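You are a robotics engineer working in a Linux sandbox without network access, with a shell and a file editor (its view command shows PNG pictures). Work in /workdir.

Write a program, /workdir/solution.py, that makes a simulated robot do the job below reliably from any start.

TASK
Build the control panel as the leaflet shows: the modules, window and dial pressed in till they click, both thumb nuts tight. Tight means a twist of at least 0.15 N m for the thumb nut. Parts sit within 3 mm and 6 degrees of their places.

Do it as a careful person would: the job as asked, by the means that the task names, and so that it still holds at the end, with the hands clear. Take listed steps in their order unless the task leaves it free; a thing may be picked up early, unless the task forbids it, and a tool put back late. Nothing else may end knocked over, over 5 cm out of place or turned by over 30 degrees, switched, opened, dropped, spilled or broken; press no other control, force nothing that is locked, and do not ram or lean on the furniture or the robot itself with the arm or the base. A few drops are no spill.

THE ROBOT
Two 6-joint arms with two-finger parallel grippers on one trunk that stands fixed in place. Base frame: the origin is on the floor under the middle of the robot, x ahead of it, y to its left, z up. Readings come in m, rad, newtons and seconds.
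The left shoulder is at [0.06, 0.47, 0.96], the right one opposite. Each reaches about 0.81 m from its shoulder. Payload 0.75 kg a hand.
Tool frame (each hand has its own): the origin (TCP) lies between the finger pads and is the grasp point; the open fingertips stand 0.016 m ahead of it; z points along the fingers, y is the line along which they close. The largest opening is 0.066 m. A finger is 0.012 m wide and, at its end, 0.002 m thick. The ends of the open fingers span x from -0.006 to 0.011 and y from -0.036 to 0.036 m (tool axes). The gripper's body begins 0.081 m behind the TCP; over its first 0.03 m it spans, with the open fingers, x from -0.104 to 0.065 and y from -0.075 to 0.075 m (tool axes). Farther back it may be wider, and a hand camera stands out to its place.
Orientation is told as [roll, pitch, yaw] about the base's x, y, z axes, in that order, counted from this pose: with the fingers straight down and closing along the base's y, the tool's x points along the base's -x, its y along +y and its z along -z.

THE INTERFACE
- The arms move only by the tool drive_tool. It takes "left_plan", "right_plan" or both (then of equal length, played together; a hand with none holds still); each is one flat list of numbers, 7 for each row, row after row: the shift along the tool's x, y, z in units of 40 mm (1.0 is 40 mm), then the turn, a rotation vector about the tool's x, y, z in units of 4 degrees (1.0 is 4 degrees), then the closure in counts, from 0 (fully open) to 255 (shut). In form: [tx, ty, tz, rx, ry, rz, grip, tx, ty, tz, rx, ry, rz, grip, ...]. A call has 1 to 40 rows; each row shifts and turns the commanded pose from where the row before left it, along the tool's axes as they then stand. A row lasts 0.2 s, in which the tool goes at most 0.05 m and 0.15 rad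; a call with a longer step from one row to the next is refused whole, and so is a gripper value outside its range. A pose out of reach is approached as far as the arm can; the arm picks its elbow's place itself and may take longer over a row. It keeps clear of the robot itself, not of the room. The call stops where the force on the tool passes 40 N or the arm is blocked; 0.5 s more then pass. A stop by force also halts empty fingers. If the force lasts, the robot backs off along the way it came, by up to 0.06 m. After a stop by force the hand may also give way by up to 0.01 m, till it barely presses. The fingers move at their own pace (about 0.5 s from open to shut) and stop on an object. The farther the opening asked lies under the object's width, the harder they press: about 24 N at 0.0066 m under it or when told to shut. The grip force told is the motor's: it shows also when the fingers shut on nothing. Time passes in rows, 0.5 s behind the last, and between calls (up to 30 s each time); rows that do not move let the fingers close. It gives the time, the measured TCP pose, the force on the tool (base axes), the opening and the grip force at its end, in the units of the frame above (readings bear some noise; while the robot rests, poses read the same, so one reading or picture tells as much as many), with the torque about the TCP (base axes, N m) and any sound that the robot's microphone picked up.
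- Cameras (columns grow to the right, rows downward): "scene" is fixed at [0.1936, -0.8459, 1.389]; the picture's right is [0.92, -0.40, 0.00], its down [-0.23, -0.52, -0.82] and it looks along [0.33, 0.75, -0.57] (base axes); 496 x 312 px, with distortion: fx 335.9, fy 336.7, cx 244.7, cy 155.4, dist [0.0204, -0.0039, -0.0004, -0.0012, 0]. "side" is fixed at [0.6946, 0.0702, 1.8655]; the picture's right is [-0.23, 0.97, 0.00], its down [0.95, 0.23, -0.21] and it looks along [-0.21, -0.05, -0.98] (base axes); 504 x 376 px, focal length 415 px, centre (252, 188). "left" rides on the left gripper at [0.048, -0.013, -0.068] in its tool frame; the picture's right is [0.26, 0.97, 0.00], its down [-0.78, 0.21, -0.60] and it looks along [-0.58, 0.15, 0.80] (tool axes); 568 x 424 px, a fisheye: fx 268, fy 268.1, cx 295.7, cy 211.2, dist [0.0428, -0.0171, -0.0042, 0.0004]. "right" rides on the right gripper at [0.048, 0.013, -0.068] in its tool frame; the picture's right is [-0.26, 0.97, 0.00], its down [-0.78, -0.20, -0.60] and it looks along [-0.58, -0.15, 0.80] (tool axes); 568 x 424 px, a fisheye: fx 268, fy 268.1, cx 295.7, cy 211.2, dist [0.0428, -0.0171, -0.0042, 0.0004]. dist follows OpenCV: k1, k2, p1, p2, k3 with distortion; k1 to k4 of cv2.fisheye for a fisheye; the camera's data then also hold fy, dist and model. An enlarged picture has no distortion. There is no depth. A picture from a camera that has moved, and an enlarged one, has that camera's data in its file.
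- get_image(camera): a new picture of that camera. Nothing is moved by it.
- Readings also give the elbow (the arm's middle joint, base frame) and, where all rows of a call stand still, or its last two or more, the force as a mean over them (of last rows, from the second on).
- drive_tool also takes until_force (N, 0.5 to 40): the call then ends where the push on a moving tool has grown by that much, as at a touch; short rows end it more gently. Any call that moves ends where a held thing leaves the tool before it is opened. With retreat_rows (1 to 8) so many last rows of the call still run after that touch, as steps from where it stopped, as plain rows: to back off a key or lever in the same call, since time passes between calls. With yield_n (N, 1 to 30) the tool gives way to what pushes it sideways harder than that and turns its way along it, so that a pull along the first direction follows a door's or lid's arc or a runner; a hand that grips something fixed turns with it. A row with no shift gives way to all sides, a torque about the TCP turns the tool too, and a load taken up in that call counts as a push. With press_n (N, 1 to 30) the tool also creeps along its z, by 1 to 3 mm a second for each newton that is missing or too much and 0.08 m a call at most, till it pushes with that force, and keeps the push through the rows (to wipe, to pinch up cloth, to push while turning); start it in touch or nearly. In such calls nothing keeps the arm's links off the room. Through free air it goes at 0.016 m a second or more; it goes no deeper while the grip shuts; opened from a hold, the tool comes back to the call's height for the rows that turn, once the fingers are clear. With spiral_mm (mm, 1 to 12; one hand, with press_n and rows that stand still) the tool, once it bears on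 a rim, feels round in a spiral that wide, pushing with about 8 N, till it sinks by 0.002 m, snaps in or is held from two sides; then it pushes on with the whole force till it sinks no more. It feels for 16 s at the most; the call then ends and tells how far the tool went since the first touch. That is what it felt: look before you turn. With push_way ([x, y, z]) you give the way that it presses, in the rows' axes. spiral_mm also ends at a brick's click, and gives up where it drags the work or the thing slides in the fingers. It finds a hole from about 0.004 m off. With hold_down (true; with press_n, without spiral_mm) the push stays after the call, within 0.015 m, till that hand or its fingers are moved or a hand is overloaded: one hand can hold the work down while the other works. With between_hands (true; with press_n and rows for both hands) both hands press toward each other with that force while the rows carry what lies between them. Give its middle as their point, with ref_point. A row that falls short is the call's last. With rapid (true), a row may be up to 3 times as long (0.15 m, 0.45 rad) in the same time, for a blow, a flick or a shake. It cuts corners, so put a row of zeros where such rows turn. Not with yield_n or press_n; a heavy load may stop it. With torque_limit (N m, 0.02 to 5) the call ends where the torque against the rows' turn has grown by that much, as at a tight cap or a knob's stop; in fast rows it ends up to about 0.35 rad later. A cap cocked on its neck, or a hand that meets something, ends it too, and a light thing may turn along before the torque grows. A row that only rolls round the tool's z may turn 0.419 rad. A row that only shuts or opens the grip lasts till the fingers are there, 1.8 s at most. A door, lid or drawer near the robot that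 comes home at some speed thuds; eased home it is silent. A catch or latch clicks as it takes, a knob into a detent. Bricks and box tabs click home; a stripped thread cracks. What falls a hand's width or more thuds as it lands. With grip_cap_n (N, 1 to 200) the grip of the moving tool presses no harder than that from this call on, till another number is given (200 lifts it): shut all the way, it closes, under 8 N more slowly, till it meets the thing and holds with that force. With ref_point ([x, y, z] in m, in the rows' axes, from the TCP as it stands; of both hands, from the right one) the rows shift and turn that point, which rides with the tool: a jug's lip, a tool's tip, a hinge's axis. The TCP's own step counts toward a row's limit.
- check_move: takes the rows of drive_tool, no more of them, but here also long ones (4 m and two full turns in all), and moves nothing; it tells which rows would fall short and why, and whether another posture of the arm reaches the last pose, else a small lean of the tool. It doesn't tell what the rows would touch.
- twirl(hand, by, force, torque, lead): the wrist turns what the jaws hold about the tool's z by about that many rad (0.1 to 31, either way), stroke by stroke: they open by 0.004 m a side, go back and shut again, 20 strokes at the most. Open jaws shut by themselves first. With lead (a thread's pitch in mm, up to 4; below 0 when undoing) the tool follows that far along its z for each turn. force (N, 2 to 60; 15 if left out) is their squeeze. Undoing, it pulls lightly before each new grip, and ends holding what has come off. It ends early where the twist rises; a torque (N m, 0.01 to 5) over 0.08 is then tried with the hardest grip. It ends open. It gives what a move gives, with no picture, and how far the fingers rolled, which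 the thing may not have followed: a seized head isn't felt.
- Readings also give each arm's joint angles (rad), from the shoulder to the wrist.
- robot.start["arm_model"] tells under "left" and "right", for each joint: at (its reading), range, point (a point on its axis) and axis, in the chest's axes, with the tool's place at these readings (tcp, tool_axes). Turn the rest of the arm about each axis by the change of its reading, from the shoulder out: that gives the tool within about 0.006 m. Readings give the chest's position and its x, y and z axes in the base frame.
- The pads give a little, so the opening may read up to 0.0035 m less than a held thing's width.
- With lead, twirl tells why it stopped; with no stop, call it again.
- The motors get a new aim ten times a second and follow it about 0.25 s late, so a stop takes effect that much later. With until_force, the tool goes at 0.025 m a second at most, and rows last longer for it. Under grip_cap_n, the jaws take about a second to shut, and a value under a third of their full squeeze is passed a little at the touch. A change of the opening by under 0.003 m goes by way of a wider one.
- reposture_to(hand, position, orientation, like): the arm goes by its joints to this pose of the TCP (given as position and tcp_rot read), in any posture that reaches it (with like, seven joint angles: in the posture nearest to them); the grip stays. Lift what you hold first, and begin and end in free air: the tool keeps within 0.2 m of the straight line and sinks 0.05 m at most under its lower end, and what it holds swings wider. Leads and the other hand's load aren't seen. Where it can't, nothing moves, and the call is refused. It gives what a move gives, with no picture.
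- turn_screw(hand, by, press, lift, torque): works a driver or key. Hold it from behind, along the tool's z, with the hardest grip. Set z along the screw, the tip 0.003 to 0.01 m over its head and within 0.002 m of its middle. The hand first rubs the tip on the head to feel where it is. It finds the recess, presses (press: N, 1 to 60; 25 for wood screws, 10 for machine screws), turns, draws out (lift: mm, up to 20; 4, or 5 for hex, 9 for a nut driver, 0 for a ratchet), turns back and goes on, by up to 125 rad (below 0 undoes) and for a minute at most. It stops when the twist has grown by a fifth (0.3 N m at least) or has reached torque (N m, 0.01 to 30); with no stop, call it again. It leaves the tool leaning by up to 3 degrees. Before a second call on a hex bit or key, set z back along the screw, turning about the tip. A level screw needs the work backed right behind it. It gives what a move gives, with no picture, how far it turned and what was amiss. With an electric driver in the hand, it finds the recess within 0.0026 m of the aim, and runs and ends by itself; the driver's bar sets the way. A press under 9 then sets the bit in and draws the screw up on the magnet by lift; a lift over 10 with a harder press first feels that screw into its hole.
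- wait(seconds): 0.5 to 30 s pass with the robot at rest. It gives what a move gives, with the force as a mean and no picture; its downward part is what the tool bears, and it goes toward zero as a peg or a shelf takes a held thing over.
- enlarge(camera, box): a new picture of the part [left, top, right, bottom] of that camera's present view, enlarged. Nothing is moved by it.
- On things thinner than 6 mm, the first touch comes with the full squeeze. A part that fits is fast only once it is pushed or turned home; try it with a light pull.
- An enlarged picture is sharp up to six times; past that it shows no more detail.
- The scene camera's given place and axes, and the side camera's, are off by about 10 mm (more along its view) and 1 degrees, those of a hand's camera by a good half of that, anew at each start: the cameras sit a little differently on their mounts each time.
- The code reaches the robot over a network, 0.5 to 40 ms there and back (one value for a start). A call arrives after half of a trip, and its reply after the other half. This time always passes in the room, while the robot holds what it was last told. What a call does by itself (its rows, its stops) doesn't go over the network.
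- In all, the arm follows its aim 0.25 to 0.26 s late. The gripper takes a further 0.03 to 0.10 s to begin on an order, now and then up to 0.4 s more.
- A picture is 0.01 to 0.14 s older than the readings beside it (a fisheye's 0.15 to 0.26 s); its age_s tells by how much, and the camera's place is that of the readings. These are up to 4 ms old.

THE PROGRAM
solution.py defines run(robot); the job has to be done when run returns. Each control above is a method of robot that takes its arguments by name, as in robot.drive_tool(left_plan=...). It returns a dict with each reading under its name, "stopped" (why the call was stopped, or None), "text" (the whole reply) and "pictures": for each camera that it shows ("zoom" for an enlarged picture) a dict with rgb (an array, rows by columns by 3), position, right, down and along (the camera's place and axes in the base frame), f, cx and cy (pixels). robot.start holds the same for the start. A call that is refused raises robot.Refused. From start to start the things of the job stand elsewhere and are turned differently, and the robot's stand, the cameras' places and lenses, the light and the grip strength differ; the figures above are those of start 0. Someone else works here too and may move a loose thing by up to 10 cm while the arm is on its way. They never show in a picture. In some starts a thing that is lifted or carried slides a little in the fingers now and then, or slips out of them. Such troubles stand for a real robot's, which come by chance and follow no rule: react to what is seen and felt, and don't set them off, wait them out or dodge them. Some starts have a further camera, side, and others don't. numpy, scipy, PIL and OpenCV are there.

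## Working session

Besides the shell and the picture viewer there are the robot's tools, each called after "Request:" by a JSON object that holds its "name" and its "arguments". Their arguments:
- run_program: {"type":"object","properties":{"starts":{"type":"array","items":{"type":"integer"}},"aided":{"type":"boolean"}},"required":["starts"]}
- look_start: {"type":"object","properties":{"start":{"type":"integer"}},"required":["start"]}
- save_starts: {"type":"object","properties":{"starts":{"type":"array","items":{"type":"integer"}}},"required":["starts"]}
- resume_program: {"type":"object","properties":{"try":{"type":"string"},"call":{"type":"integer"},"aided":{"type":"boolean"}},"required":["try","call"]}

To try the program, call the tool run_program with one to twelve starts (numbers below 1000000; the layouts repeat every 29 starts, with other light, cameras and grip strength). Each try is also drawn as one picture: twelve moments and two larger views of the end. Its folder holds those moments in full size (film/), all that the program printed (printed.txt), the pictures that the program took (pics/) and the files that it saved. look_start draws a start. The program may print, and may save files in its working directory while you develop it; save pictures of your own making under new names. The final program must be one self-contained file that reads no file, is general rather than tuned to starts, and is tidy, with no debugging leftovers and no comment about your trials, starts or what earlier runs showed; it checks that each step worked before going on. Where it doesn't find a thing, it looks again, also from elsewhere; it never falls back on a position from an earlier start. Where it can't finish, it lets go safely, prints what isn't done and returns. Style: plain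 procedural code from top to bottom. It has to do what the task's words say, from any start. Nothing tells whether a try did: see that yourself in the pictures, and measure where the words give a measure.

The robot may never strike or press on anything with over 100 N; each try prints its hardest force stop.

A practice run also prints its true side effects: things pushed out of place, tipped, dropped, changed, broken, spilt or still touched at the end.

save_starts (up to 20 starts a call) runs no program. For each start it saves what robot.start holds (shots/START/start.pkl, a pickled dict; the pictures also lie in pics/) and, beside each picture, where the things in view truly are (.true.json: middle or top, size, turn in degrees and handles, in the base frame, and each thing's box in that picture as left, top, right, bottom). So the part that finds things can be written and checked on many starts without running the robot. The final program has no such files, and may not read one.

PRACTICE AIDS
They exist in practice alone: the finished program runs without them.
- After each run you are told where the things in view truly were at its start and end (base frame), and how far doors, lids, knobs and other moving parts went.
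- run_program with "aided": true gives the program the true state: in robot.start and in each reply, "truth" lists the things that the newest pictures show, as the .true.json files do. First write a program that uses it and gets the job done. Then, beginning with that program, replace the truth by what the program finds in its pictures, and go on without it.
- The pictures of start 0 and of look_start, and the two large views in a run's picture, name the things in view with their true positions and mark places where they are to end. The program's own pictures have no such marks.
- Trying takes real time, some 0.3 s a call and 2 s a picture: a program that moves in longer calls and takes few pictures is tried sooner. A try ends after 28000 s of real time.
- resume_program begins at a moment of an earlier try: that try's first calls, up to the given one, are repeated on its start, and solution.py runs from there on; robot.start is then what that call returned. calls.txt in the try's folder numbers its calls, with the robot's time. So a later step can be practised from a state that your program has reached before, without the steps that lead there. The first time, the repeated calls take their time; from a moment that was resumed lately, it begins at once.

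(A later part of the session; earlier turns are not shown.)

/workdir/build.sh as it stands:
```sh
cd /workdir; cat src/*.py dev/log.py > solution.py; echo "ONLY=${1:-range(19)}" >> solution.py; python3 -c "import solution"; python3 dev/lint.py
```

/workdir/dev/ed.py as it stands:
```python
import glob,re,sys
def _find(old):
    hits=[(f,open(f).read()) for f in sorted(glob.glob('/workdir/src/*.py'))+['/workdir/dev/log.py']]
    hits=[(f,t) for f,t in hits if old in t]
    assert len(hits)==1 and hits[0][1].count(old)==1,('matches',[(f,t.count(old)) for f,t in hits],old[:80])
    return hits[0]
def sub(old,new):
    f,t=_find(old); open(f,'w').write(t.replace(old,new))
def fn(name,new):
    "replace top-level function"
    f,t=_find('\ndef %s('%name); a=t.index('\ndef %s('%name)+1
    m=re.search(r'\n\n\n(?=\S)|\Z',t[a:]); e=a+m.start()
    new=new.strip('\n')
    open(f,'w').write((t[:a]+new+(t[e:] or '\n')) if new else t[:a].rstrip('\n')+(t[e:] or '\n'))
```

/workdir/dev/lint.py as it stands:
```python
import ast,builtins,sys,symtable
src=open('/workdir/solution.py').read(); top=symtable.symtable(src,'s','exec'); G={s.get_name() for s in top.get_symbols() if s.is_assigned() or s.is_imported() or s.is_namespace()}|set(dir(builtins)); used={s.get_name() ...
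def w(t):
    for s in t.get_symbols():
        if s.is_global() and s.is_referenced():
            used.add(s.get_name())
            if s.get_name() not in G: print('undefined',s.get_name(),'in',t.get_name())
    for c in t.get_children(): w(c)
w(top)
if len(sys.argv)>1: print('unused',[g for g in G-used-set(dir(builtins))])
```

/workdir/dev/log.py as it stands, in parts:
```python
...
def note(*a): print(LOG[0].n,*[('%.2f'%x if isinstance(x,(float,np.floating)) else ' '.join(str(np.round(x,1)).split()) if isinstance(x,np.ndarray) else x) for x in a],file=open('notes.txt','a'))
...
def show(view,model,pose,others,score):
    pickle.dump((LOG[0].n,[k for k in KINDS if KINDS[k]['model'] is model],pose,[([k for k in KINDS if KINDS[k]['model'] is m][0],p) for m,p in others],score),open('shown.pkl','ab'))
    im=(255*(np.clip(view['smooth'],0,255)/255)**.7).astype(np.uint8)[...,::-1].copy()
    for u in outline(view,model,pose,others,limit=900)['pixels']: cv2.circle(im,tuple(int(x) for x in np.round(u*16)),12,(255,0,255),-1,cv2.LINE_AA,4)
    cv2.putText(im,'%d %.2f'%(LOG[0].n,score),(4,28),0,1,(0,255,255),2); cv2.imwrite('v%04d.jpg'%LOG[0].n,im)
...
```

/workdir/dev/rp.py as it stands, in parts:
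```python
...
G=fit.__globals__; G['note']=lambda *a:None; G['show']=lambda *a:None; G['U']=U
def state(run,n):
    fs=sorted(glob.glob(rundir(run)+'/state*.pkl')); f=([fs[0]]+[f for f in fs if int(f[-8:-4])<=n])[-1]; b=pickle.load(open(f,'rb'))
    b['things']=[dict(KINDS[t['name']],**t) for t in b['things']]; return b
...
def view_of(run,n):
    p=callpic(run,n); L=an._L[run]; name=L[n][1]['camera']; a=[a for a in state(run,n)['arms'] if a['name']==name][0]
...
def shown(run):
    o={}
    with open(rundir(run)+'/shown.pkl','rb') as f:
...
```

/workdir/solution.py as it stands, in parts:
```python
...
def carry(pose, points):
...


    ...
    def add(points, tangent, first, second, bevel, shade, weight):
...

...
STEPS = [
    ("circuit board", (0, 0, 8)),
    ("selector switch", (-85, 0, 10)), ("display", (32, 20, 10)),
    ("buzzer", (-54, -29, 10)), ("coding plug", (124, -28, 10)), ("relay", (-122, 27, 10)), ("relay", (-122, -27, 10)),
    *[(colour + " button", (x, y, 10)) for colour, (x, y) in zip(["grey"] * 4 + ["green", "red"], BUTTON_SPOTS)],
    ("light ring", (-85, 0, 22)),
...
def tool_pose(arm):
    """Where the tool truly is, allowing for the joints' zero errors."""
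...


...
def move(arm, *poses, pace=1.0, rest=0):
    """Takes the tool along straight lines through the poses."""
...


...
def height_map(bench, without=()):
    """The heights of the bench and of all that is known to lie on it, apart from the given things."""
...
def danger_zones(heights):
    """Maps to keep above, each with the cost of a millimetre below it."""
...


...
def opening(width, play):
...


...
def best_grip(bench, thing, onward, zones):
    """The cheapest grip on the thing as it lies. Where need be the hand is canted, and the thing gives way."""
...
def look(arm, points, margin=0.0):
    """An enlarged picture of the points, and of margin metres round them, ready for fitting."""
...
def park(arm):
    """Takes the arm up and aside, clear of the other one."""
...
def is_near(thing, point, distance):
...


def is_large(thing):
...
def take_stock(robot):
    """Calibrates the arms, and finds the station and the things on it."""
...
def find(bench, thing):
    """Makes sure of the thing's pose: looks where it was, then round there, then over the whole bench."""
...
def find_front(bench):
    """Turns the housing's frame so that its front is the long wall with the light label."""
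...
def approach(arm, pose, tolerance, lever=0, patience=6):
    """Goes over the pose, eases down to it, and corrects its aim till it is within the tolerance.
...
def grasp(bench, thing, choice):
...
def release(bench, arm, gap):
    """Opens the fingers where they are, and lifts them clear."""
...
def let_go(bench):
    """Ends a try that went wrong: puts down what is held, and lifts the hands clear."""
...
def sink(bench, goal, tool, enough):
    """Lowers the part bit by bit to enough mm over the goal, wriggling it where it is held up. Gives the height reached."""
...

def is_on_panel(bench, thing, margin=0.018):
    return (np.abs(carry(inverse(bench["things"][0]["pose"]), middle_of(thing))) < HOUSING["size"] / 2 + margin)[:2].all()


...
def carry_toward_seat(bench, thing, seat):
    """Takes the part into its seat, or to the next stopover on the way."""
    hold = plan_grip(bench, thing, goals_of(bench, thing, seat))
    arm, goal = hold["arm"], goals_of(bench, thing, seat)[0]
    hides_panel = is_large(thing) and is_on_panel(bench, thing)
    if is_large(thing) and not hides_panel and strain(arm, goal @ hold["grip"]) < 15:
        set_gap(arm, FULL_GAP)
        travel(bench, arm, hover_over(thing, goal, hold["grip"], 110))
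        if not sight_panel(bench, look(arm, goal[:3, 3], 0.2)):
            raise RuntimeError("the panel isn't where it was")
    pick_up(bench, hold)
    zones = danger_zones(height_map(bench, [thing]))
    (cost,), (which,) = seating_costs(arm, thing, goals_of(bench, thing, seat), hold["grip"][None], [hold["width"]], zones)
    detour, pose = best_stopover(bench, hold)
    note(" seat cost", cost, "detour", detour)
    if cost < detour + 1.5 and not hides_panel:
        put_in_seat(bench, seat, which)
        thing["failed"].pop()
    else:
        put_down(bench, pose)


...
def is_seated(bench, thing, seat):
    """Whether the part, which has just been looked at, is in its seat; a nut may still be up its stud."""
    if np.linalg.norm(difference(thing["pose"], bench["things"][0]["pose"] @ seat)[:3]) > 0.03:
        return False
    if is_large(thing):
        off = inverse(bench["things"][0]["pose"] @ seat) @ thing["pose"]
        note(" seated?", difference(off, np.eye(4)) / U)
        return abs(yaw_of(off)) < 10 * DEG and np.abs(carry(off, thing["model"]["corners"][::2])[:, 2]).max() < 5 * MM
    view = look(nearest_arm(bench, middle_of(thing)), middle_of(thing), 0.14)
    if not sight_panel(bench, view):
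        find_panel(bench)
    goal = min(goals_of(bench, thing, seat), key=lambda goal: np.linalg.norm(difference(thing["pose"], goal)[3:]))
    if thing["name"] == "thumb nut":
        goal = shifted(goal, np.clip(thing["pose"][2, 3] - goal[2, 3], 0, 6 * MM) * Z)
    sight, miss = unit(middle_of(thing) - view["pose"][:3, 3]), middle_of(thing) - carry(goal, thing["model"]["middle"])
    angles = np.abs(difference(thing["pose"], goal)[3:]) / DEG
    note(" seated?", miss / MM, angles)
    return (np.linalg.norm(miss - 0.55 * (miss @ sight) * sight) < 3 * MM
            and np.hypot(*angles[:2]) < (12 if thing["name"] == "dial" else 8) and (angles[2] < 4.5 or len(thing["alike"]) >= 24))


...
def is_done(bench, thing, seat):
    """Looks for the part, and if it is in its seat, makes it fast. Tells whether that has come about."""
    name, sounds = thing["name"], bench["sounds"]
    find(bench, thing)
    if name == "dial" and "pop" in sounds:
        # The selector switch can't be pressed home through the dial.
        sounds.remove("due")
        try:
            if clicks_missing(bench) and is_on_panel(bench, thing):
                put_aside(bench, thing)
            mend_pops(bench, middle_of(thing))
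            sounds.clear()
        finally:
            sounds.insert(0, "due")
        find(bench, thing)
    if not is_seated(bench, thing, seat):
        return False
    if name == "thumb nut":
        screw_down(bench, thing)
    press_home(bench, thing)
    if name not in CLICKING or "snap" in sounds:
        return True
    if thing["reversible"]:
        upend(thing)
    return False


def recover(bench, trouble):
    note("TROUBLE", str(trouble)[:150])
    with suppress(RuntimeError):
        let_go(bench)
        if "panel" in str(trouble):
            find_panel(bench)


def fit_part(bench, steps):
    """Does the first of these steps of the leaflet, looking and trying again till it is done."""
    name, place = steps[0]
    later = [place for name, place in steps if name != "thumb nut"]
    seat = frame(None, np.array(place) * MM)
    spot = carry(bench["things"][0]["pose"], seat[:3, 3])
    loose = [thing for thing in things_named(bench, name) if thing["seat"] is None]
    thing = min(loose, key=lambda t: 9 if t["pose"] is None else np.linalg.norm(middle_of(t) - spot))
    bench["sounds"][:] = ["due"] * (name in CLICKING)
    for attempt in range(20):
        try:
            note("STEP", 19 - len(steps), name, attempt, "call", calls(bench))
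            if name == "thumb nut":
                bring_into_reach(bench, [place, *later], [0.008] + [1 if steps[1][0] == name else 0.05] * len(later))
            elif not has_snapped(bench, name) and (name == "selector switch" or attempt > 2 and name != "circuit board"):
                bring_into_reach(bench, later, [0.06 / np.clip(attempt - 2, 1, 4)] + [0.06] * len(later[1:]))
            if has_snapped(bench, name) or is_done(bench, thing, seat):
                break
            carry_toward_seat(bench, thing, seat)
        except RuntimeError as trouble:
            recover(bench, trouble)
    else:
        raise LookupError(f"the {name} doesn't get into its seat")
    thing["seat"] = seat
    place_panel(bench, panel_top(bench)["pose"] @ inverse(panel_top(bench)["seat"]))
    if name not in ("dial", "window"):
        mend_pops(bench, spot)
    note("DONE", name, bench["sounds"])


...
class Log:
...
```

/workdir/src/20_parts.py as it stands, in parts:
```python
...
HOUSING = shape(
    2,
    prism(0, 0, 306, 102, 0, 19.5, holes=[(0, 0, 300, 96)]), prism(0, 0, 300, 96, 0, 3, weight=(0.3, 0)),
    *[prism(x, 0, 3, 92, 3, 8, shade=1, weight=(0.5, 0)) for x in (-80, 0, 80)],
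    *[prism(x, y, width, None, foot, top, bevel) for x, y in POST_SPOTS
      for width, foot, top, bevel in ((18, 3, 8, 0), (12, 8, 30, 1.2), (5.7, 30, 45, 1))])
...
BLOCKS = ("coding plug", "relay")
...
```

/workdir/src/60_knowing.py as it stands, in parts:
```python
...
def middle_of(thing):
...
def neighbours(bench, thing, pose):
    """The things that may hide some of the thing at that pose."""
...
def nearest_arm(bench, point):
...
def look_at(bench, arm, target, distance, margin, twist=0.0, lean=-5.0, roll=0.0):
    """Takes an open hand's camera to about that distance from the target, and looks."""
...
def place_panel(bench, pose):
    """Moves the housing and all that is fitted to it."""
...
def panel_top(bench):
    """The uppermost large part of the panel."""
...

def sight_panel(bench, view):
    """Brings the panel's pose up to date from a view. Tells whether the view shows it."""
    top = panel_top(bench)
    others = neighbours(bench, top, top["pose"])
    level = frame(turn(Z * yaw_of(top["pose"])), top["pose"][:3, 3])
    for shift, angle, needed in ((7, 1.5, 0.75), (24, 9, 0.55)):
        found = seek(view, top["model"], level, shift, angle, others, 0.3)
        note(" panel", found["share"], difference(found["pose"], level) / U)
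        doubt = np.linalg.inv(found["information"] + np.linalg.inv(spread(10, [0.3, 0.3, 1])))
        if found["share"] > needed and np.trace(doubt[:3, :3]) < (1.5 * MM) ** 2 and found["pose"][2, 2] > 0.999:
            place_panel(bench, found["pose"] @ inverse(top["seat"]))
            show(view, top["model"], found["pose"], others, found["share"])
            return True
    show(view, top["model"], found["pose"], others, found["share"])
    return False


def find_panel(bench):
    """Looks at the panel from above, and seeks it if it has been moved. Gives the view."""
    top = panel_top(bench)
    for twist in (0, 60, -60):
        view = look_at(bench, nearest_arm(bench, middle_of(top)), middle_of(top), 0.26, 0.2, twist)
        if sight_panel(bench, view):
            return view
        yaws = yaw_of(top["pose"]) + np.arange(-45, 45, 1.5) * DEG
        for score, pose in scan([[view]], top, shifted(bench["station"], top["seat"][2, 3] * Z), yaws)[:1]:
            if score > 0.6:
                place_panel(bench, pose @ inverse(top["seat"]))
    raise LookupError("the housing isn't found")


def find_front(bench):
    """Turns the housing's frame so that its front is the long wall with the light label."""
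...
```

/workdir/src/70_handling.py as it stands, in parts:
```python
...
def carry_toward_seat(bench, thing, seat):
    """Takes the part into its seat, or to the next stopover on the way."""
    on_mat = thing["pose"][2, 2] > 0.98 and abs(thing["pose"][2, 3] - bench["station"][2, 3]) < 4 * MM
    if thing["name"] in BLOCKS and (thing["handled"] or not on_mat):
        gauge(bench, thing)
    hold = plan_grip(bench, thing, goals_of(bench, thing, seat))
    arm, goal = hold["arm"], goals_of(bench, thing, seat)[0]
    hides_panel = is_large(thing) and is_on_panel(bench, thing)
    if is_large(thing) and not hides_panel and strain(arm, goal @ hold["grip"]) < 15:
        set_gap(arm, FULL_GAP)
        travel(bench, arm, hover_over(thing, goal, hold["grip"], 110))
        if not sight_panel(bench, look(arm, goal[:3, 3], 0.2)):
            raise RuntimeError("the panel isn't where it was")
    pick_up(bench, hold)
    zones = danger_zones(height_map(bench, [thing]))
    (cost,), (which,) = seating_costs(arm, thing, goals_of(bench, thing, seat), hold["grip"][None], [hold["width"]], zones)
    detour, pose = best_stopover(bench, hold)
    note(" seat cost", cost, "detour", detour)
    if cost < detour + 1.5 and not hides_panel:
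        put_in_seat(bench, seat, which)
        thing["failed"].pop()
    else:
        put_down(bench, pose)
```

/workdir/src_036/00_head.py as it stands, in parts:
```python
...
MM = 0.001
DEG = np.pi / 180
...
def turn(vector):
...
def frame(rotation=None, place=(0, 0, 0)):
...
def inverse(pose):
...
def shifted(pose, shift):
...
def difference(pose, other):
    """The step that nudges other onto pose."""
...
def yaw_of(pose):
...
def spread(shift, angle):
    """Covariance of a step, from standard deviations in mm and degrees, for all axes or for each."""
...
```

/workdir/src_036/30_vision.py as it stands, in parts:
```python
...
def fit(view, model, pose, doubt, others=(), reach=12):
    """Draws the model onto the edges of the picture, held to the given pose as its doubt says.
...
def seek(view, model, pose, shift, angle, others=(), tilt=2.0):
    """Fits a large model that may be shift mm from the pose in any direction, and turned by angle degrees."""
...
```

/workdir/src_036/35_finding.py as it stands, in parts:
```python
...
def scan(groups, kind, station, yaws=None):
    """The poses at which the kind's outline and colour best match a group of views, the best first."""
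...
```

```bash
cd /workdir/dev; python3 - <<'E'
from ed import *
sub('bench["station"][2, 3]) < 4 * MM\n    if thing["name"] in BLOCKS','bench["station"][2, 3]) < 2.5 * MM\n    if thing["name"] in BLOCKS')
fn('sight_panel','''def levelled(bench, pose, seat):
    """The pose of a large part, set level and to the height that its seat has while the housing stands on the mat."""
    return frame(turn(Z * yaw_of(pose)), [*pose[:2, 3], bench["station"][2, 3] + seat[2, 3]])


def sight_panel(bench, view):
    """Brings the panel's pose up to date from a view. Tells whether the view shows it."""
    top = panel_top(bench)
    others, level = neighbours(bench, top, top["pose"]), levelled(bench, top["pose"], top["seat"])
    for shift, angle, needed in ((7, 1.5, 0.75), (24, 9, 0.55)):
        found = seek(view, top["model"], level, shift, angle, others, 0.3)
        if top["model"] is HOUSING:
            # The bare housing's edges are too dark and too much alike to show its height.
            guesses = (level, levelled(bench, found["pose"], top["seat"]))
            fits = [fit(view, HOUSING, guess, spread([3, 3, 0.1], [0.3, 0.3, 1]), others) for guess in guesses]
            found = fits[int(fits[1]["share"] > fits[0]["share"] + 0.04)]
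        note(" panel", found["share"], difference(found["pose"], level) / U)
        doubt = np.linalg.inv(found["information"] + np.linalg.inv(spread(10, [0.3, 0.3, 1])))
        standing = found["pose"][2, 2] > 0.999 and abs(found["pose"][2, 3] - level[2, 3]) < 6 * MM
        if found["share"] > needed and np.trace(doubt[:3, :3]) < (1.5 * MM) ** 2 and standing:
            place_panel(bench, found["pose"] @ inverse(top["seat"]))
            show(view, top["model"], found["pose"], others, found["share"])
            return True
    show(view, top["model"], found["pose"], others, found["share"])
    return False
''')
fn('find_panel','''def find_panel(bench):
    """Looks at the panel from above, and seeks it if it has been moved."""
    top, last = panel_top(bench), bench["things"][0]["pose"]
    for twist in (0, 60, -60):
        view = look_at(bench, nearest_arm(bench, middle_of(top)), middle_of(top), 0.26, 0.2, twist)
        if sight_panel(bench, view):
            return
        yaws = yaw_of(last) + np.arange(-60, 60, 1.5) * DEG
        for _, pose in scan([[view]], top, shifted(bench["station"], top["seat"][2, 3] * Z), yaws)[:4]:
            place_panel(bench, pose @ inverse(top["seat"]))
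            if sight_panel(bench, view):
                return
        place_panel(bench, last)
    raise RuntimeError("the panel isn't where it was")
''')
E
cd ..; sh build.sh; cat > tmp/u10.py <<'E'
import sys; sys.path.insert(0,'dev')
from rp import *
import re
N=[]
G['note']=lambda *a:N.append(a)
for d in sorted(glob.glob('runs/03[456]_*')):
    run=(int(d[5:8]),int(d.split('start')[1])); S=shown(run)
    ns=sorted({int(l.split()[0]) for l in open(d+'/notes.txt') if re.match(r'(\d+)\s+panel ([\d.]+)',l)})
    for n in ns:
        if S[n][0][0]!='housing' or S[n][3]<.5: continue
        b=state(run,n); v=view_of(run,n); b['things'][1]['pose']=[S[k][1] for k in sorted(S) if k<n and S[k][0][0]=='circuit board'][-1]
        N.clear(); ok=sight_panel(b,v); print(run,n,ok,'%.2f %.2f'%(S[n][3],N[-1][1]),N[-1][2],difference(b['things'][0]['pose'],S[n][1])[:3]/MM)
for run,ns in (((36,122),(194,197,200)),((36,143),(702,790)),((34,72),(218,))):
  for n in ns:
    b=state(run,n); v=view_of(run,n); S=shown(run)
    if run[1]==122: b['things'][1]['pose']=S[186][1]
    G['look_at']=lambda *a:v; N.clear()
    try: find_panel(b); print(run,n,'found',[round(x[1],2) for x in N],b['things'][0]['pose'][:3,3]/MM,yaw_of(b['things'][0]['pose'])/DEG)
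    except RuntimeError: print(run,n,'no',[round(x[1],2) for x in N[:len(N)//3]])
E
python3 tmp/u10.py | sed 's/np.float64//g'
```

```text
(34, 103) 90 True 0.75 0.72 [-2.9 -0.5 -0.1 -0.6  0.2  0.2] [-0.8 -0.   1.9]
(34, 107) 110 True 0.83 0.82 [-0.7 -0.1 -0.  -0.1  0.1  0.1] [-0.1  0.1  0.3]
(34, 111) 90 True 0.80 0.79 [-0.7 -0.6  0.  -0.2 -0.2  0.3] [ 0.2  0.  -0.4]
(34, 115) 89 True 0.64 0.63 [ 0.8 -0.3  0.1  0.4 -0.2  0.1] [-1.5 -0.2  1.5]
(34, 58) 92 True 0.82 0.82 [-0.1  0.2 -0.1  0.   0.1  0.1] [-0.3  0.2  0.8]
(34, 58) 159 True 0.61 0.63 [ 31.1   5.6  -0.   -0.2   0.1 -11.2] [-0.3  0.1  1.1]
(34, 62) 90 True 0.78 0.77 [-0.5 -0.2 -0.  -0.2  0.   0.2] [-0.1  0.   0.3]
(34, 62) 122 True 0.61 0.61 [ 3.3  1.   0.   0.3 -0.   0.6] [-0.1 -0.1 -0. ]
(34, 68) 90 True 0.80 0.80 [-0.9 -0.1 -0.  -0.2 -0.2 -0. ] [-0.1  0.   0.2]
(34, 72) 90 True 0.82 0.80 [ 2.6  2.   0.1 -0.2 -0.6  0. ] [ 0.4 -0.1 -0.9]
(34, 72) 221 True 0.77 0.76 [ 0.3  0.2  0.1 -0.3 -0.4  0. ] [ 0.3  0.2 -0.9]
(34, 72) 227 True 0.64 0.64 [ 0.9  2.3  0.   0.2 -0.1 -0.2] [-0.  -0.1 -0.3]
(34, 75) 88 True 0.68 0.66 [ 0.5 -0.4 -0.  -0.2  0.1 -0.1] [-1.5  0.4  3.4]
(34, 79) 88 True 0.73 0.74 [ 1.   0.4 -0.  -0.3  0.1 -0.1] [-0.4  0.1  0.9]
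(34, 89) 109 True 0.77 0.77 [-0.3  0.8  0.  -0.2 -0.3  0.1] [ 0.  -0.  -0.1]
(34, 91) 90 True 0.82 0.81 [-0.7 -0.2 -0.  -0.  -0.   0.2] [-0.2  0.1  0.4]
(35, 121) 90 True 0.64 0.62 [-0.2  0.3 -0.1 -0.1  0.3  0. ] [-0.9  0.6  2.3]
(35, 122) 90 True 0.70 0.71 [ 0.2  0.3 -0.  -0.3 -0.  -0.1] [-0.   0.   0.2]
(35, 123) 90 True 0.79 0.76 [-1.3  0.4 -0.1  0.   0.3  0.2] [-0.4  0.2  1.2]
(35, 124) 90 True 0.78 0.76 [-0.1 -0.1 -0.1 -0.   0.3  0.1] [-0.4  0.2  1.2]
(35, 125) 88 True 0.71 0.73 [-0.1  0.7 -0.1  0.1  0.   0.1] [-1.6  0.4  5. ]
(35, 125) 150 True 0.80 0.77 [-0.6  0.7 -0.1 -0.1  0.   0.6] [-0.5  0.3  0.8]
(35, 128) 88 True 0.69 0.70 [ 0.3 -0.1 -0.1 -0.1  0.2 -0.1] [-0.5  0.3  1.4]
(35, 131) 90 True 0.72 0.70 [ 1.1  1.   0.1 -0.4 -0.3  0.1] [ 0.2 -0.2 -0.7]
(35, 134) 90 True 0.81 0.80 [-0.4 -0.3  0.  -0.3 -0.4  0.2] [ 0.1 -0.1 -0.4]
(35, 135) 90 True 0.79 0.80 [-0.7  0.  -0.  -0.2 -0.1  0.2] [-0.  0.  0.]
(35, 138) 94 True 0.62 0.61 [ 0.3 -0.5 -0.1 -0.4  0.  -0.1] [-1.7 -2.7  6.5]
(35, 138) 151 True 0.65 0.62 [-3.5 -0.7 -0.1 -0.3  0.1 -6. ] [-0.1  0.3  1.3]
(35, 139) 90 True 0.84 0.82 [ 0.4  1.   0.1 -0.3 -0.6  0.4] [ 0.4 -0.2 -1.2]
(35, 143) 90 True 0.80 0.79 [-0.  -0.1  0.  -0.3 -0.4  0.1] [ 0.2 -0.1 -0.5]
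(36, 121) 90 True 0.62 0.64 [-0.3 -1.9 -0.  -0.4  0.2 -0. ] [-0.8  0.4  1.9]
(36, 122) 90 True 0.64 0.65 [-0.3  0.9 -0.  -0.4  0.1 -0.1] [-2.2 -3.3  5.4]
(36, 143) 92 True 0.80 0.80 [-0.6  0.6  0.  -0.3 -0.3  0.2] [ 0.1 -0.1 -0.3]
(36, 58) 92 True 0.84 0.83 [-0.8  0.2 -0.1  0.1  0.1  0.1] [-0.2  0.2  0.8]
(36, 83) 91 True 0.81 0.80 [-0.4  0.1 -0.1 -0.1  0.  -0.1] [-0.1 -0.1  0.5]
(36, 87) 90 True 0.83 0.82 [-0.3  0.2 -0.1  0.   0.1  0.1] [-0.3  0.2  0.8]
(36, 122) 194 found [(0.03), (0.08), (0.58), (0.58)] [409.3 -21.8 747.8] -68.71543633997499
(36, 122) 197 found [(0.03), (0.1), (0.57), (0.57)] [407.3 -21.5 747.7] -67.79236081506669
(36, 122) 200 found [(0.03), (0.13), (0.68), (0.68)] [408.5 -22.3 747.8] -68.47960733683136
(36, 143) 702 found [(0.24), (0.47), (0.9)] [479.7   5.2 748.9] -90.01025205229422
(36, 143) 790 found [(0.16), (0.22), (0.9)] [529.7 -10.2 748.7] -65.57240799566905
(34, 72) 218 found [(0.2), (0.72)] [634.5 -12.1 752.1] -97.79221815698246
```

```bash
cd /workdir/dev; python3 - <<'E'
from ed import *
sub('''        if not sight_panel(bench, look(arm, goal[:3, 3], 0.2)):
            raise RuntimeError("the panel isn't where it was")
''','''        if not sight_panel(bench, look(arm, goal[:3, 3], 0.2)):
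            find_panel(bench)
''')
sub('''def is_on_panel(''','''def bear_down(bench, thing, seat):
    """Grips a large part that is held up on the posts, and wriggles it down."""
    choice = best_grip(bench, thing, np.zeros((2, 1)), danger_zones(height_map(bench)))
    note(" bear down", choice["cost"])
    if choice["cost"] < 80:
        grasp(bench, thing, choice)
        bench["hold"] = dict(choice, thing=thing, stops=[])
        try:
            sink(bench, levelled(bench, thing["pose"], seat), tool_pose(choice["arm"]), 0.5)
        finally:
            release(bench, choice["arm"], opening(choice["width"], 3))


def is_on_panel(''')
sub('''        off = inverse(bench["things"][0]["pose"] @ seat) @ thing["pose"]
''','''        off = inverse(levelled(bench, bench["things"][0]["pose"], seat)) @ thing["pose"]
''')
sub('''    if not is_seated(bench, thing, seat):
        return False
''','''    if is_large(thing) and is_near(thing, carry(bench["things"][0]["pose"], seat[:3, 3]), 0.035):
        if not is_seated(bench, thing, seat):
            bear_down(bench, thing, seat)
            find(bench, thing)
    if not is_seated(bench, thing, seat):
        return False
''')
fn('recover','''def recover(bench, trouble):
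    """Frees the hands after a mishap. If the panel is amiss, seeks it, and puts its top back down if that has come up."""
    note("TROUBLE", str(trouble)[:150])
    with suppress(RuntimeError):
        let_go(bench)
        try:
            if "panel" in str(trouble):
                find_panel(bench)
        except RuntimeError:
            top, last = panel_top(bench), bench["things"][0]["pose"]
            find(bench, top)
            top["pose"] = max(top["pose"] @ top["alike"], key=lambda pose: pose[:3, 0] @ last[:3, 0])
            place_panel(bench, top["pose"] @ inverse(top["seat"]))
            if top["model"] is not HOUSING and not is_seated(bench, top, top["seat"]):
                bear_down(bench, top, top["seat"])
''')
E
cd ..; cat > dev/e22.py <<'E'

def run(robot):
    global feel_in
    robot = Log(robot)
    bench = take_stock(robot)
    find_front(bench)
    rng=np.random.default_rng(int(abs(robot.start['left_position'][0])*1e6))
    real=feel_in; done=set()
    def wrong(bench, goal, tries):
        hold=bench['hold']; name=hold['thing']['name']; arm=hold['arm']
        if name in done or not is_large(hold['thing']): return real(bench,goal,tries)
        done.add(name)
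        size=rng.choice([2.8,2.8,6]); a=rng.uniform(0,6.28); yaw=rng.choice([-1,0,1])*size/276
        off=np.r_[size*np.cos(a)*(yaw==0),size*np.sin(a)*(yaw==0)+138*yaw,0]
        note('WRONG',name,off,yaw/DEG)
        g=goal@frame(turn(Z*yaw),off*MM); tool=g@hold['grip']
        approach(arm, shifted(tool,(42 if name=='circuit board' else 21)*MM*Z),.7,200)
        move(arm,shifted(tool,(26 if name=='circuit board' and size<4 else 37 if name=='circuit board' else 16)*MM*Z),pace=.1)
        return True
    feel_in=wrong
    for number in (0,1,14):
        try:
            fit_part(bench, STEPS[number:])
        except LookupError as trouble:
            note("GIVE UP", trouble); break
        if robot.last['time']>800: break
    for arm in bench["arms"]:
        park(arm)
E
sh build.sh; cat dev/e22.py >> solution.py; sed -i 's/for attempt in range(20):/for attempt in range(8):/' solution.py
```

```text
(no output)
```

Request:
{"name": "run_program", "arguments": {"starts": [148,151,152,153,156,157,160,164,169,171], "aided": true}}

```text
start 148: the program ran to its end; ended at 300 s after 189 calls; force stops 0; side effects: none; picture: runs/037_start148/film.png
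truly, at the start (base frame, m): panel housing middle [0.527, 0.203, 0.771], turned -89.0 degrees; circuit board middle [0.392, 0.206, 0.767], turned -89.0 degrees; grey push button middle [0.313, 0.59, 0.764], turned -159.0 degrees; grey push button middle [0.306, 0.549, 0.764], turned -28.0 degrees; grey push button middle [0.31, 0.373, 0.764], turned 176.0 degrees; grey push button middle [0.55, 0.624, 0.764], turned -59.0 degrees; green push button middle [0.606, 0.376, 0.764], turned -121.0 degrees; red push button middle [0.334, 0.509, 0.764], turned -179.0 degrees; light ring middle [0.574, 0.539, 0.754], turned -87.0 degrees; fascia middle [0.494, -0.046, 0.764], turned 1.0 degrees; display module middle [0.429, 0.622, 0.758], turned 82.0 degrees; selector switch middle [0.397, 0.525, 0.767], turned 101.0 degrees; relay middle [0.617, 0.201, 0.757], turned 49.0 degrees; relay middle [0.545, 0.436, 0.757], turned -136.0 degrees; coding plug middle [0.454, 0.402, 0.757], turned 165.0 degrees; buzzer middle [0.31, 0.417, 0.756], turned 149.0 degrees
truly, at the end (base frame, m): panel housing middle [0.526, 0.203, 0.771], turned -90.0 degrees; circuit board middle [0.526, 0.202, 0.766], turned -90.0 degrees; grey push button middle [0.313, 0.59, 0.764], turned -159.0 degrees; grey push button middle [0.306, 0.549, 0.764], turned -28.0 degrees; grey push button middle [0.31, 0.373, 0.764], turned 176.0 degrees; grey push button middle [0.55, 0.624, 0.764], turned -59.0 degrees; green push button middle [0.606, 0.376, 0.764], turned -121.0 degrees; red push button middle [0.334, 0.509, 0.764], turned -179.0 degrees; light ring middle [0.574, 0.539, 0.754], turned -87.0 degrees; fascia middle [0.525, 0.203, 0.775], turned -90.0 degrees; display module middle [0.429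, 0.622, 0.758], turned 82.0 degrees; selector switch middle [0.526, 0.287, 0.777], turned 90.0 degrees; relay middle [0.617, 0.201, 0.757], turned 49.0 degrees; relay middle [0.545, 0.436, 0.757], turned -136.0 degrees; coding plug middle [0.454, 0.402, 0.757], turned 165.0 degrees; buzzer middle [0.31, 0.417, 0.756], turned 149.0 degrees

start 151: the program ran to its end; ended at 438 s after 284 calls; force stops 0; side effects: none; picture: runs/037_start151/film.png
truly, at the start (base frame, m): panel housing middle [0.498, -0.048, 0.771], turned -91.0 degrees; circuit board middle [0.363, -0.04, 0.767], turned -91.0 degrees; grey push button middle [0.394, 0.168, 0.764], turned 55.0 degrees; grey push button middle [0.293, 0.217, 0.764], turned -4.0 degrees; grey push button middle [0.358, 0.24, 0.764], turned 148.0 degrees; grey push button middle [0.518, 0.255, 0.764], turned -64.0 degrees; green push button middle [0.499, 0.166, 0.764], turned 119.0 degrees; red push button middle [0.367, 0.271, 0.764], turned -85.0 degrees; light ring middle [0.562, 0.311, 0.754], turned 27.0 degrees; fascia middle [0.421, -0.313, 0.76], turned -1.0 degrees; display module middle [0.364, 0.316, 0.758], turned 6.0 degrees; selector switch middle [0.476, 0.373, 0.767], turned 96.0 degrees; relay middle [0.404, 0.398, 0.757], turned -32.0 degrees; relay middle [0.598, 0.123, 0.757], turned -172.0 degrees; coding plug middle [0.294, 0.361, 0.757], turned -22.0 degrees; buzzer middle [0.369, 0.382, 0.756], turned -101.0 degrees
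truly, at the end (base frame, m): panel housing middle [0.498, -0.05, 0.771], turned -91.0 degrees; circuit board middle [0.498, -0.05, 0.766], turned -91.0 degrees; grey push button middle [0.394, 0.168, 0.764], turned 55.0 degrees; grey push button middle [0.293, 0.217, 0.764], turned -4.0 degrees; grey push button middle [0.358, 0.24, 0.764], turned 148.0 degrees; grey push button middle [0.518, 0.255, 0.764], turned -64.0 degrees; green push button middle [0.499, 0.166, 0.764], turned 119.0 degrees; red push button middle [0.367, 0.271, 0.764], turned -85.0 degrees; light ring middle [0.562, 0.311, 0.754], turned 27.0 degrees; fascia middle [0.498, -0.049, 0.775], turned -91.0 degrees; display module middle [0.364, 0.316, 0.758], turned 6.0 degrees; selector switch middle [0.5, 0.035, 0.777], turned -91.0 degrees; relay middle [0.404, 0.398, 0.757], turned -32.0 degrees; relay middle [0.598, 0.123, 0.757], turned -172.0 degrees; coding plug middle [0.294, 0.361, 0.757], turned -22.0 degrees; buzzer middle [0.369, 0.382, 0.756], turned -101.0 degrees

start 152: the program ran to its end; ended at 327 s after 218 calls; force stops 0; side effects: none; picture: runs/037_start152/film.png
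truly, at the start (base frame, m): panel housing middle [0.541, -0.021, 0.771], turned -88.0 degrees; circuit board middle [0.406, -0.021, 0.767], turned -88.0 degrees; grey push button middle [0.627, 0.084, 0.764], turned -5.0 degrees; grey push button middle [0.501, 0.161, 0.764], turned -111.0 degrees; grey push button middle [0.542, 0.251, 0.764], turned -116.0 degrees; grey push button middle [0.353, 0.199, 0.764], turned -160.0 degrees; green push button middle [0.392, 0.15, 0.764], turned -98.0 degrees; red push button middle [0.483, 0.42, 0.764], turned -137.0 degrees; light ring middle [0.334, 0.294, 0.754], turned 94.0 degrees; fascia middle [0.514, -0.27, 0.764], turned 2.0 degrees; display module middle [0.442, 0.438, 0.756], turned 87.0 degrees; selector switch middle [0.627, 0.267, 0.767], turned -172.0 degrees; relay middle [0.376, 0.349, 0.757], turned 83.0 degrees; relay middle [0.453, 0.182, 0.757], turned 21.0 degrees; coding plug middle [0.629, 0.053, 0.757], turned 134.0 degrees; buzzer middle [0.56, 0.346, 0.756], turned -14.0 degrees
truly, at the end (base frame, m): panel housing middle [0.527, -0.021, 0.771], turned -86.0 degrees; circuit board middle [0.527, -0.021, 0.766], turned -86.0 degrees; grey push button middle [0.627, 0.084, 0.764], turned -5.0 degrees; grey push button middle [0.501, 0.161, 0.764], turned -111.0 degrees; grey push button middle [0.542, 0.251, 0.764], turned -116.0 degrees; grey push button middle [0.353, 0.199, 0.764], turned -160.0 degrees; green push button middle [0.392, 0.15, 0.764], turned -98.0 degrees; red push button middle [0.483, 0.42, 0.764], turned -137.0 degrees; light ring middle [0.334, 0.294, 0.754], turned 94.0 degrees; fascia middle [0.528, -0.021, 0.775], turned -86.0 degrees; display module middle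 [0.442, 0.438, 0.756], turned 87.0 degrees; selector switch middle [0.521, 0.064, 0.777], turned -176.0 degrees; relay middle [0.376, 0.349, 0.757], turned 83.0 degrees; relay middle [0.453, 0.182, 0.757], turned 21.0 degrees; coding plug middle [0.629, 0.053, 0.757], turned 134.0 degrees; buzzer middle [0.56, 0.346, 0.756], turned -14.0 degrees

start 153: the program ran to its end; ended at 377 s after 260 calls; force stops 0; side effects: none; picture: runs/037_start153/film.png
truly, at the start (base frame, m): panel housing middle [0.557, -0.035, 0.771], turned -90.0 degrees; circuit board middle [0.441, -0.005, 0.767], turned -89.0 degrees; grey push button middle [0.567, 0.296, 0.764], turned 48.0 degrees; grey push button middle [0.652, 0.067, 0.764], turned -135.0 degrees; grey push button middle [0.642, 0.358, 0.764], turned -150.0 degrees; grey push button middle [0.504, 0.313, 0.764], turned -4.0 degrees; green push button middle [0.522, 0.255, 0.764], turned 35.0 degrees; red push button middle [0.637, 0.281, 0.764], turned -69.0 degrees; light ring middle [0.584, 0.378, 0.754], turned 147.0 degrees; fascia middle [0.522, -0.283, 0.764], turned 0.0 degrees; display module middle [0.408, 0.392, 0.758], turned 169.0 degrees; selector switch middle [0.469, 0.304, 0.767], turned -96.0 degrees; relay middle [0.354, 0.097, 0.757], turned 119.0 degrees; relay middle [0.647, 0.129, 0.757], turned -47.0 degrees; coding plug middle [0.511, 0.428, 0.748], turned -37.0 degrees; buzzer middle [0.535, 0.348, 0.756], turned 79.0 degrees
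truly, at the end (base frame, m): panel housing middle [0.541, -0.034, 0.771], turned -86.0 degrees; circuit board middle [0.54, -0.033, 0.766], turned -86.0 degrees; grey push button middle [0.567, 0.296, 0.764], turned 48.0 degrees; grey push button middle [0.652, 0.067, 0.764], turned -135.0 degrees; grey push button middle [0.642, 0.358, 0.764], turned -150.0 degrees; grey push button middle [0.504, 0.313, 0.764], turned -4.0 degrees; green push button middle [0.522, 0.255, 0.764], turned 35.0 degrees; red push button middle [0.637, 0.281, 0.764], turned -69.0 degrees; light ring middle [0.584, 0.378, 0.754], turned 147.0 degrees; fascia middle [0.541, -0.034, 0.775], turned -86.0 degrees; display module middle [0.408, 0.392, 0.758], turned 169.0 degrees; selector switch middle [0.534, 0.052, 0.777], turned 5.0 degrees; relay middle [0.354, 0.097, 0.757], turned 119.0 degrees; relay middle [0.647, 0.129, 0.757], turned -47.0 degrees; coding plug middle [0.511, 0.428, 0.748], turned -37.0 degrees; buzzer middle [0.535, 0.348, 0.756], turned 79.0 degrees

start 156: the program ran to its end; ended at 346 s after 225 calls; force stops 0; side effects: none; picture: runs/037_start156/film.png
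truly, at the start (base frame, m): panel housing middle [0.536, -0.01, 0.771], turned -93.0 degrees; circuit board middle [0.401, 0.002, 0.767], turned -93.0 degrees; grey push button middle [0.639, 0.19, 0.764], turned -85.0 degrees; grey push button middle [0.631, 0.305, 0.764], turned 93.0 degrees; grey push button middle [0.473, 0.425, 0.764], turned -47.0 degrees; grey push button middle [0.63, 0.069, 0.764], turned 100.0 degrees; green push button middle [0.546, 0.165, 0.764], turned -30.0 degrees; red push button middle [0.34, 0.282, 0.764], turned 142.0 degrees; light ring middle [0.656, 0.356, 0.754], turned -49.0 degrees; fascia middle [0.489, -0.256, 0.764], turned -3.0 degrees; display module middle [0.554, 0.449, 0.756], turned -48.0 degrees; selector switch middle [0.417, 0.306, 0.767], turned 2.0 degrees; relay middle [0.585, 0.371, 0.757], turned -14.0 degrees; relay middle [0.33, 0.114, 0.757], turned 67.0 degrees; coding plug middle [0.514, 0.326, 0.757], turned 126.0 degrees; buzzer middle [0.385, 0.429, 0.756], turned 136.0 degrees
truly, at the end (base frame, m): panel housing middle [0.505, -0.018, 0.771], turned -97.0 degrees; circuit board middle [0.504, -0.018, 0.766], turned -96.0 degrees; grey push button middle [0.639, 0.19, 0.764], turned -85.0 degrees; grey push button middle [0.631, 0.305, 0.764], turned 93.0 degrees; grey push button middle [0.473, 0.425, 0.764], turned -47.0 degrees; grey push button middle [0.63, 0.069, 0.764], turned 100.0 degrees; green push button middle [0.546, 0.165, 0.764], turned -30.0 degrees; red push button middle [0.34, 0.282, 0.764], turned 142.0 degrees; light ring middle [0.656, 0.356, 0.754], turned -49.0 degrees; fascia middle [0.505, -0.019, 0.775], turned -97.0 degrees; display module middle [0.554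, 0.449, 0.756], turned -48.0 degrees; selector switch middle [0.514, 0.066, 0.777], turned -6.0 degrees; relay middle [0.585, 0.371, 0.757], turned -14.0 degrees; relay middle [0.33, 0.114, 0.757], turned 67.0 degrees; coding plug middle [0.514, 0.326, 0.757], turned 126.0 degrees; buzzer middle [0.385, 0.429, 0.756], turned 136.0 degrees

start 157: the program ran to its end; ended at 382 s after 258 calls; force stops 0; side effects: none; picture: runs/037_start157/film.png
truly, at the start (base frame, m): panel housing middle [0.537, -0.176, 0.771], turned -86.0 degrees; circuit board middle [0.402, -0.18, 0.767], turned -86.0 degrees; grey push button middle [0.333, -0.213, 0.764], turned -37.0 degrees; grey push button middle [0.338, 0.107, 0.764], turned -14.0 degrees; grey push button middle [0.317, 0.006, 0.764], turned -122.0 degrees; grey push button middle [0.562, 0.202, 0.764], turned 89.0 degrees; green push button middle [0.446, 0.137, 0.764], turned -133.0 degrees; red push button middle [0.568, 0.158, 0.764], turned -77.0 degrees; light ring middle [0.468, 0.262, 0.754], turned 32.0 degrees; fascia middle [0.659, -0.573, 0.758], turned 101.0 degrees; display module middle [0.592, 0.061, 0.758], turned 107.0 degrees; selector switch middle [0.406, 0.218, 0.767], turned -163.0 degrees; relay middle [0.323, 0.06, 0.757], turned 5.0 degrees; relay middle [0.523, 0.149, 0.757], turned 139.0 degrees; coding plug middle [0.483, 0.168, 0.757], turned 75.0 degrees; buzzer middle [0.327, -0.076, 0.756], turned 6.0 degrees
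truly, at the end (base frame, m): panel housing middle [0.534, -0.177, 0.771], turned -86.0 degrees; circuit board middle [0.534, -0.177, 0.766], turned -86.0 degrees; grey push button middle [0.333, -0.213, 0.764], turned -37.0 degrees; grey push button middle [0.338, 0.107, 0.764], turned -14.0 degrees; grey push button middle [0.317, 0.006, 0.764], turned -122.0 degrees; grey push button middle [0.562, 0.202, 0.764], turned 89.0 degrees; green push button middle [0.446, 0.137, 0.764], turned -133.0 degrees; red push button middle [0.568, 0.158, 0.764], turned -77.0 degrees; light ring middle [0.468, 0.262, 0.754], turned 32.0 degrees; fascia middle [0.535, -0.177, 0.775], turned -86.0 degrees; display module middle [0.592, 0.061, 0.758], turned 107.0 degrees; selector switch middle [0.528, -0.092, 0.777], turned -177.0 degrees; relay middle [0.323, 0.06, 0.757], turned 5.0 degrees; relay middle [0.523, 0.149, 0.757], turned 139.0 degrees; coding plug middle [0.483, 0.168, 0.757], turned 75.0 degrees; buzzer middle [0.327, -0.076, 0.756], turned 6.0 degrees

start 160: the program ran to its end; ended at 473 s after 325 calls; force stops 0; side effects: none; picture: runs/037_start160/film.png
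truly, at the start (base frame, m): panel housing middle [0.507, -0.085, 0.771], turned -90.0 degrees; circuit board middle [0.372, -0.08, 0.767], turned -90.0 degrees; grey push button middle [0.604, -0.087, 0.764], turned -85.0 degrees; grey push button middle [0.441, 0.27, 0.764], turned 19.0 degrees; grey push button middle [0.382, 0.107, 0.764], turned 75.0 degrees; grey push button middle [0.58, 0.033, 0.764], turned -24.0 degrees; green push button middle [0.365, 0.308, 0.764], turned -100.0 degrees; red push button middle [0.585, 0.186, 0.764], turned 74.0 degrees; light ring middle [0.449, 0.339, 0.754], turned 64.0 degrees; fascia middle [0.472, -0.333, 0.764], turned 0.0 degrees; display module middle [0.338, 0.198, 0.758], turned -30.0 degrees; selector switch middle [0.521, 0.332, 0.767], turned -131.0 degrees; relay middle [0.504, 0.113, 0.757], turned 79.0 degrees; relay middle [0.321, 0.133, 0.757], turned -92.0 degrees; coding plug middle [0.393, 0.42, 0.748], turned 87.0 degrees; buzzer middle [0.295, 0.067, 0.756], turned 168.0 degrees
truly, at the end (base frame, m): panel housing middle [0.503, -0.085, 0.771], turned -89.0 degrees; circuit board middle [0.503, -0.084, 0.766], turned -89.0 degrees; grey push button middle [0.604, -0.087, 0.764], turned -85.0 degrees; grey push button middle [0.441, 0.27, 0.764], turned 19.0 degrees; grey push button middle [0.382, 0.107, 0.764], turned 75.0 degrees; grey push button middle [0.58, 0.033, 0.764], turned -24.0 degrees; green push button middle [0.365, 0.308, 0.764], turned -100.0 degrees; red push button middle [0.585, 0.186, 0.764], turned 74.0 degrees; light ring middle [0.449, 0.339, 0.754], turned 64.0 degrees; fascia middle [0.504, -0.085, 0.775], turned -89.0 degrees; display module middle [0.338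, 0.198, 0.758], turned -30.0 degrees; selector switch middle [0.501, 0.001, 0.777], turned -179.0 degrees; relay middle [0.504, 0.113, 0.757], turned 79.0 degrees; relay middle [0.321, 0.133, 0.757], turned -92.0 degrees; coding plug middle [0.393, 0.42, 0.748], turned 87.0 degrees; buzzer middle [0.295, 0.067, 0.756], turned 168.0 degrees

start 164: the program ran to its end; ended at 388 s after 272 calls; force stops 0; side effects: none; picture: runs/037_start164/film.png
truly, at the start (base frame, m): panel housing middle [0.557, -0.035, 0.771], turned -90.0 degrees; circuit board middle [0.422, -0.03, 0.767], turned -90.0 degrees; grey push button middle [0.338, 0.362, 0.764], turned 117.0 degrees; grey push button middle [0.64, -0.059, 0.764], turned -18.0 degrees; grey push button middle [0.352, 0.208, 0.764], turned 170.0 degrees; grey push button middle [0.431, 0.156, 0.764], turned -85.0 degrees; green push button middle [0.587, 0.329, 0.764], turned 117.0 degrees; red push button middle [0.337, 0.305, 0.764], turned -79.0 degrees; light ring middle [0.515, 0.459, 0.745], turned -130.0 degrees; fascia middle [0.492, -0.276, 0.764], turned 9.0 degrees; display module middle [0.526, 0.348, 0.758], turned 121.0 degrees; selector switch middle [0.505, 0.245, 0.767], turned 85.0 degrees; relay middle [0.396, 0.384, 0.757], turned -25.0 degrees; relay middle [0.633, 0.236, 0.757], turned 140.0 degrees; coding plug middle [0.499, 0.222, 0.757], turned 176.0 degrees; buzzer middle [0.639, 0.108, 0.756], turned -16.0 degrees
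truly, at the end (base frame, m): panel housing middle [0.523, -0.041, 0.771], turned -93.0 degrees; circuit board middle [0.523, -0.04, 0.766], turned -94.0 degrees; grey push button middle [0.338, 0.362, 0.764], turned 117.0 degrees; grey push button middle [0.64, -0.059, 0.764], turned -18.0 degrees; grey push button middle [0.352, 0.208, 0.764], turned 170.0 degrees; grey push button middle [0.431, 0.156, 0.764], turned -85.0 degrees; green push button middle [0.587, 0.329, 0.764], turned 117.0 degrees; red push button middle [0.337, 0.305, 0.764], turned -79.0 degrees; light ring middle [0.515, 0.459, 0.745], turned -130.0 degrees; fascia middle [0.523, -0.04, 0.775], turned -94.0 degrees; display module middle [0.526, 0.348, 0.758], turned 121.0 degrees; selector switch middle [0.528, 0.044, 0.777], turned 176.0 degrees; relay middle [0.396, 0.384, 0.757], turned -25.0 degrees; relay middle [0.633, 0.236, 0.757], turned 140.0 degrees; coding plug middle [0.499, 0.222, 0.757], turned 176.0 degrees; buzzer middle [0.639, 0.108, 0.756], turned -16.0 degrees

start 169: the program ran to its end; ended at 358 s after 255 calls; force stops 0; side effects: none; picture: runs/037_start169/film.png
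truly, at the start (base frame, m): panel housing middle [0.557, -0.035, 0.771], turned -90.0 degrees; circuit board middle [0.422, -0.03, 0.767], turned -90.0 degrees; grey push button middle [0.352, 0.256, 0.764], turned 125.0 degrees; grey push button middle [0.696, 0.233, 0.764], turned 46.0 degrees; grey push button middle [0.567, 0.41, 0.764], turned -133.0 degrees; grey push button middle [0.348, 0.003, 0.764], turned 109.0 degrees; green push button middle [0.642, 0.195, 0.764], turned 139.0 degrees; red push button middle [0.484, 0.472, 0.755], turned 51.0 degrees; light ring middle [0.635, 0.306, 0.754], turned -91.0 degrees; fascia middle [0.522, -0.283, 0.764], turned 0.0 degrees; display module middle [0.439, 0.217, 0.758], turned 77.0 degrees; selector switch middle [0.495, 0.234, 0.767], turned -10.0 degrees; relay middle [0.385, 0.354, 0.757], turned 55.0 degrees; relay middle [0.639, 0.06, 0.757], turned 31.0 degrees; coding plug middle [0.342, 0.066, 0.757], turned 127.0 degrees; buzzer middle [0.495, 0.414, 0.756], turned 37.0 degrees
truly, at the end (base frame, m): panel housing middle [0.528, -0.04, 0.771], turned -95.0 degrees; circuit board middle [0.527, -0.04, 0.766], turned -95.0 degrees; grey push button middle [0.352, 0.256, 0.764], turned 125.0 degrees; grey push button middle [0.696, 0.233, 0.764], turned 46.0 degrees; grey push button middle [0.567, 0.41, 0.764], turned -133.0 degrees; grey push button middle [0.348, 0.003, 0.764], turned 109.0 degrees; green push button middle [0.642, 0.195, 0.764], turned 139.0 degrees; red push button middle [0.484, 0.472, 0.755], turned 51.0 degrees; light ring middle [0.635, 0.306, 0.754], turned -91.0 degrees; fascia middle [0.527, -0.041, 0.775], turned -95.0 degrees; display module middle [0.439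, 0.217, 0.758], turned 77.0 degrees; selector switch middle [0.534, 0.045, 0.777], turned -5.0 degrees; relay middle [0.385, 0.354, 0.757], turned 55.0 degrees; relay middle [0.639, 0.06, 0.757], turned 31.0 degrees; coding plug middle [0.342, 0.066, 0.757], turned 127.0 degrees; buzzer middle [0.495, 0.414, 0.756], turned 37.0 degrees

start 171: the program ran to its end; ended at 463 s after 309 calls; force stops 0; side effects: none; picture: runs/037_start171/film.png
truly, at the start (base frame, m): panel housing middle [0.482, -0.069, 0.771], turned -91.0 degrees; circuit board middle [0.347, -0.061, 0.767], turned -91.0 degrees; grey push button middle [0.278, 0.273, 0.764], turned 124.0 degrees; grey push button middle [0.474, 0.222, 0.764], turned 146.0 degrees; grey push button middle [0.456, 0.38, 0.764], turned -148.0 degrees; grey push button middle [0.508, 0.206, 0.764], turned 44.0 degrees; green push button middle [0.285, 0.322, 0.764], turned -10.0 degrees; red push button middle [0.276, 0.156, 0.764], turned 124.0 degrees; light ring middle [0.363, 0.348, 0.754], turned 90.0 degrees; fascia middle [0.541, -0.467, 0.758], turned 86.0 degrees; display module middle [0.539, 0.332, 0.758], turned -93.0 degrees; selector switch middle [0.269, 0.03, 0.767], turned 91.0 degrees; relay middle [0.429, 0.122, 0.757], turned -90.0 degrees; relay middle [0.391, 0.132, 0.757], turned 33.0 degrees; coding plug middle [0.349, 0.285, 0.757], turned -154.0 degrees; buzzer middle [0.585, 0.239, 0.756], turned 146.0 degrees
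truly, at the end (base frame, m): panel housing middle [0.48, -0.07, 0.771], turned -91.0 degrees; circuit board middle [0.48, -0.069, 0.766], turned -91.0 degrees; grey push button middle [0.278, 0.273, 0.764], turned 124.0 degrees; grey push button middle [0.474, 0.222, 0.764], turned 146.0 degrees; grey push button middle [0.456, 0.38, 0.764], turned -148.0 degrees; grey push button middle [0.508, 0.206, 0.764], turned 44.0 degrees; green push button middle [0.285, 0.322, 0.764], turned -10.0 degrees; red push button middle [0.276, 0.156, 0.764], turned 124.0 degrees; light ring middle [0.363, 0.348, 0.754], turned 90.0 degrees; fascia middle [0.481, -0.069, 0.775], turned -91.0 degrees; display module middle [0.539, 0.332, 0.758], turned -93.0 degrees; selector switch middle [0.482, 0.016, 0.777], turned -1.0 degrees; relay middle [0.429, 0.122, 0.757], turned -90.0 degrees; relay middle [0.391, 0.132, 0.757], turned 33.0 degrees; coding plug middle [0.349, 0.285, 0.757], turned -154.0 degrees; buzzer middle [0.585, 0.239, 0.756], turned 146.0 degrees
```

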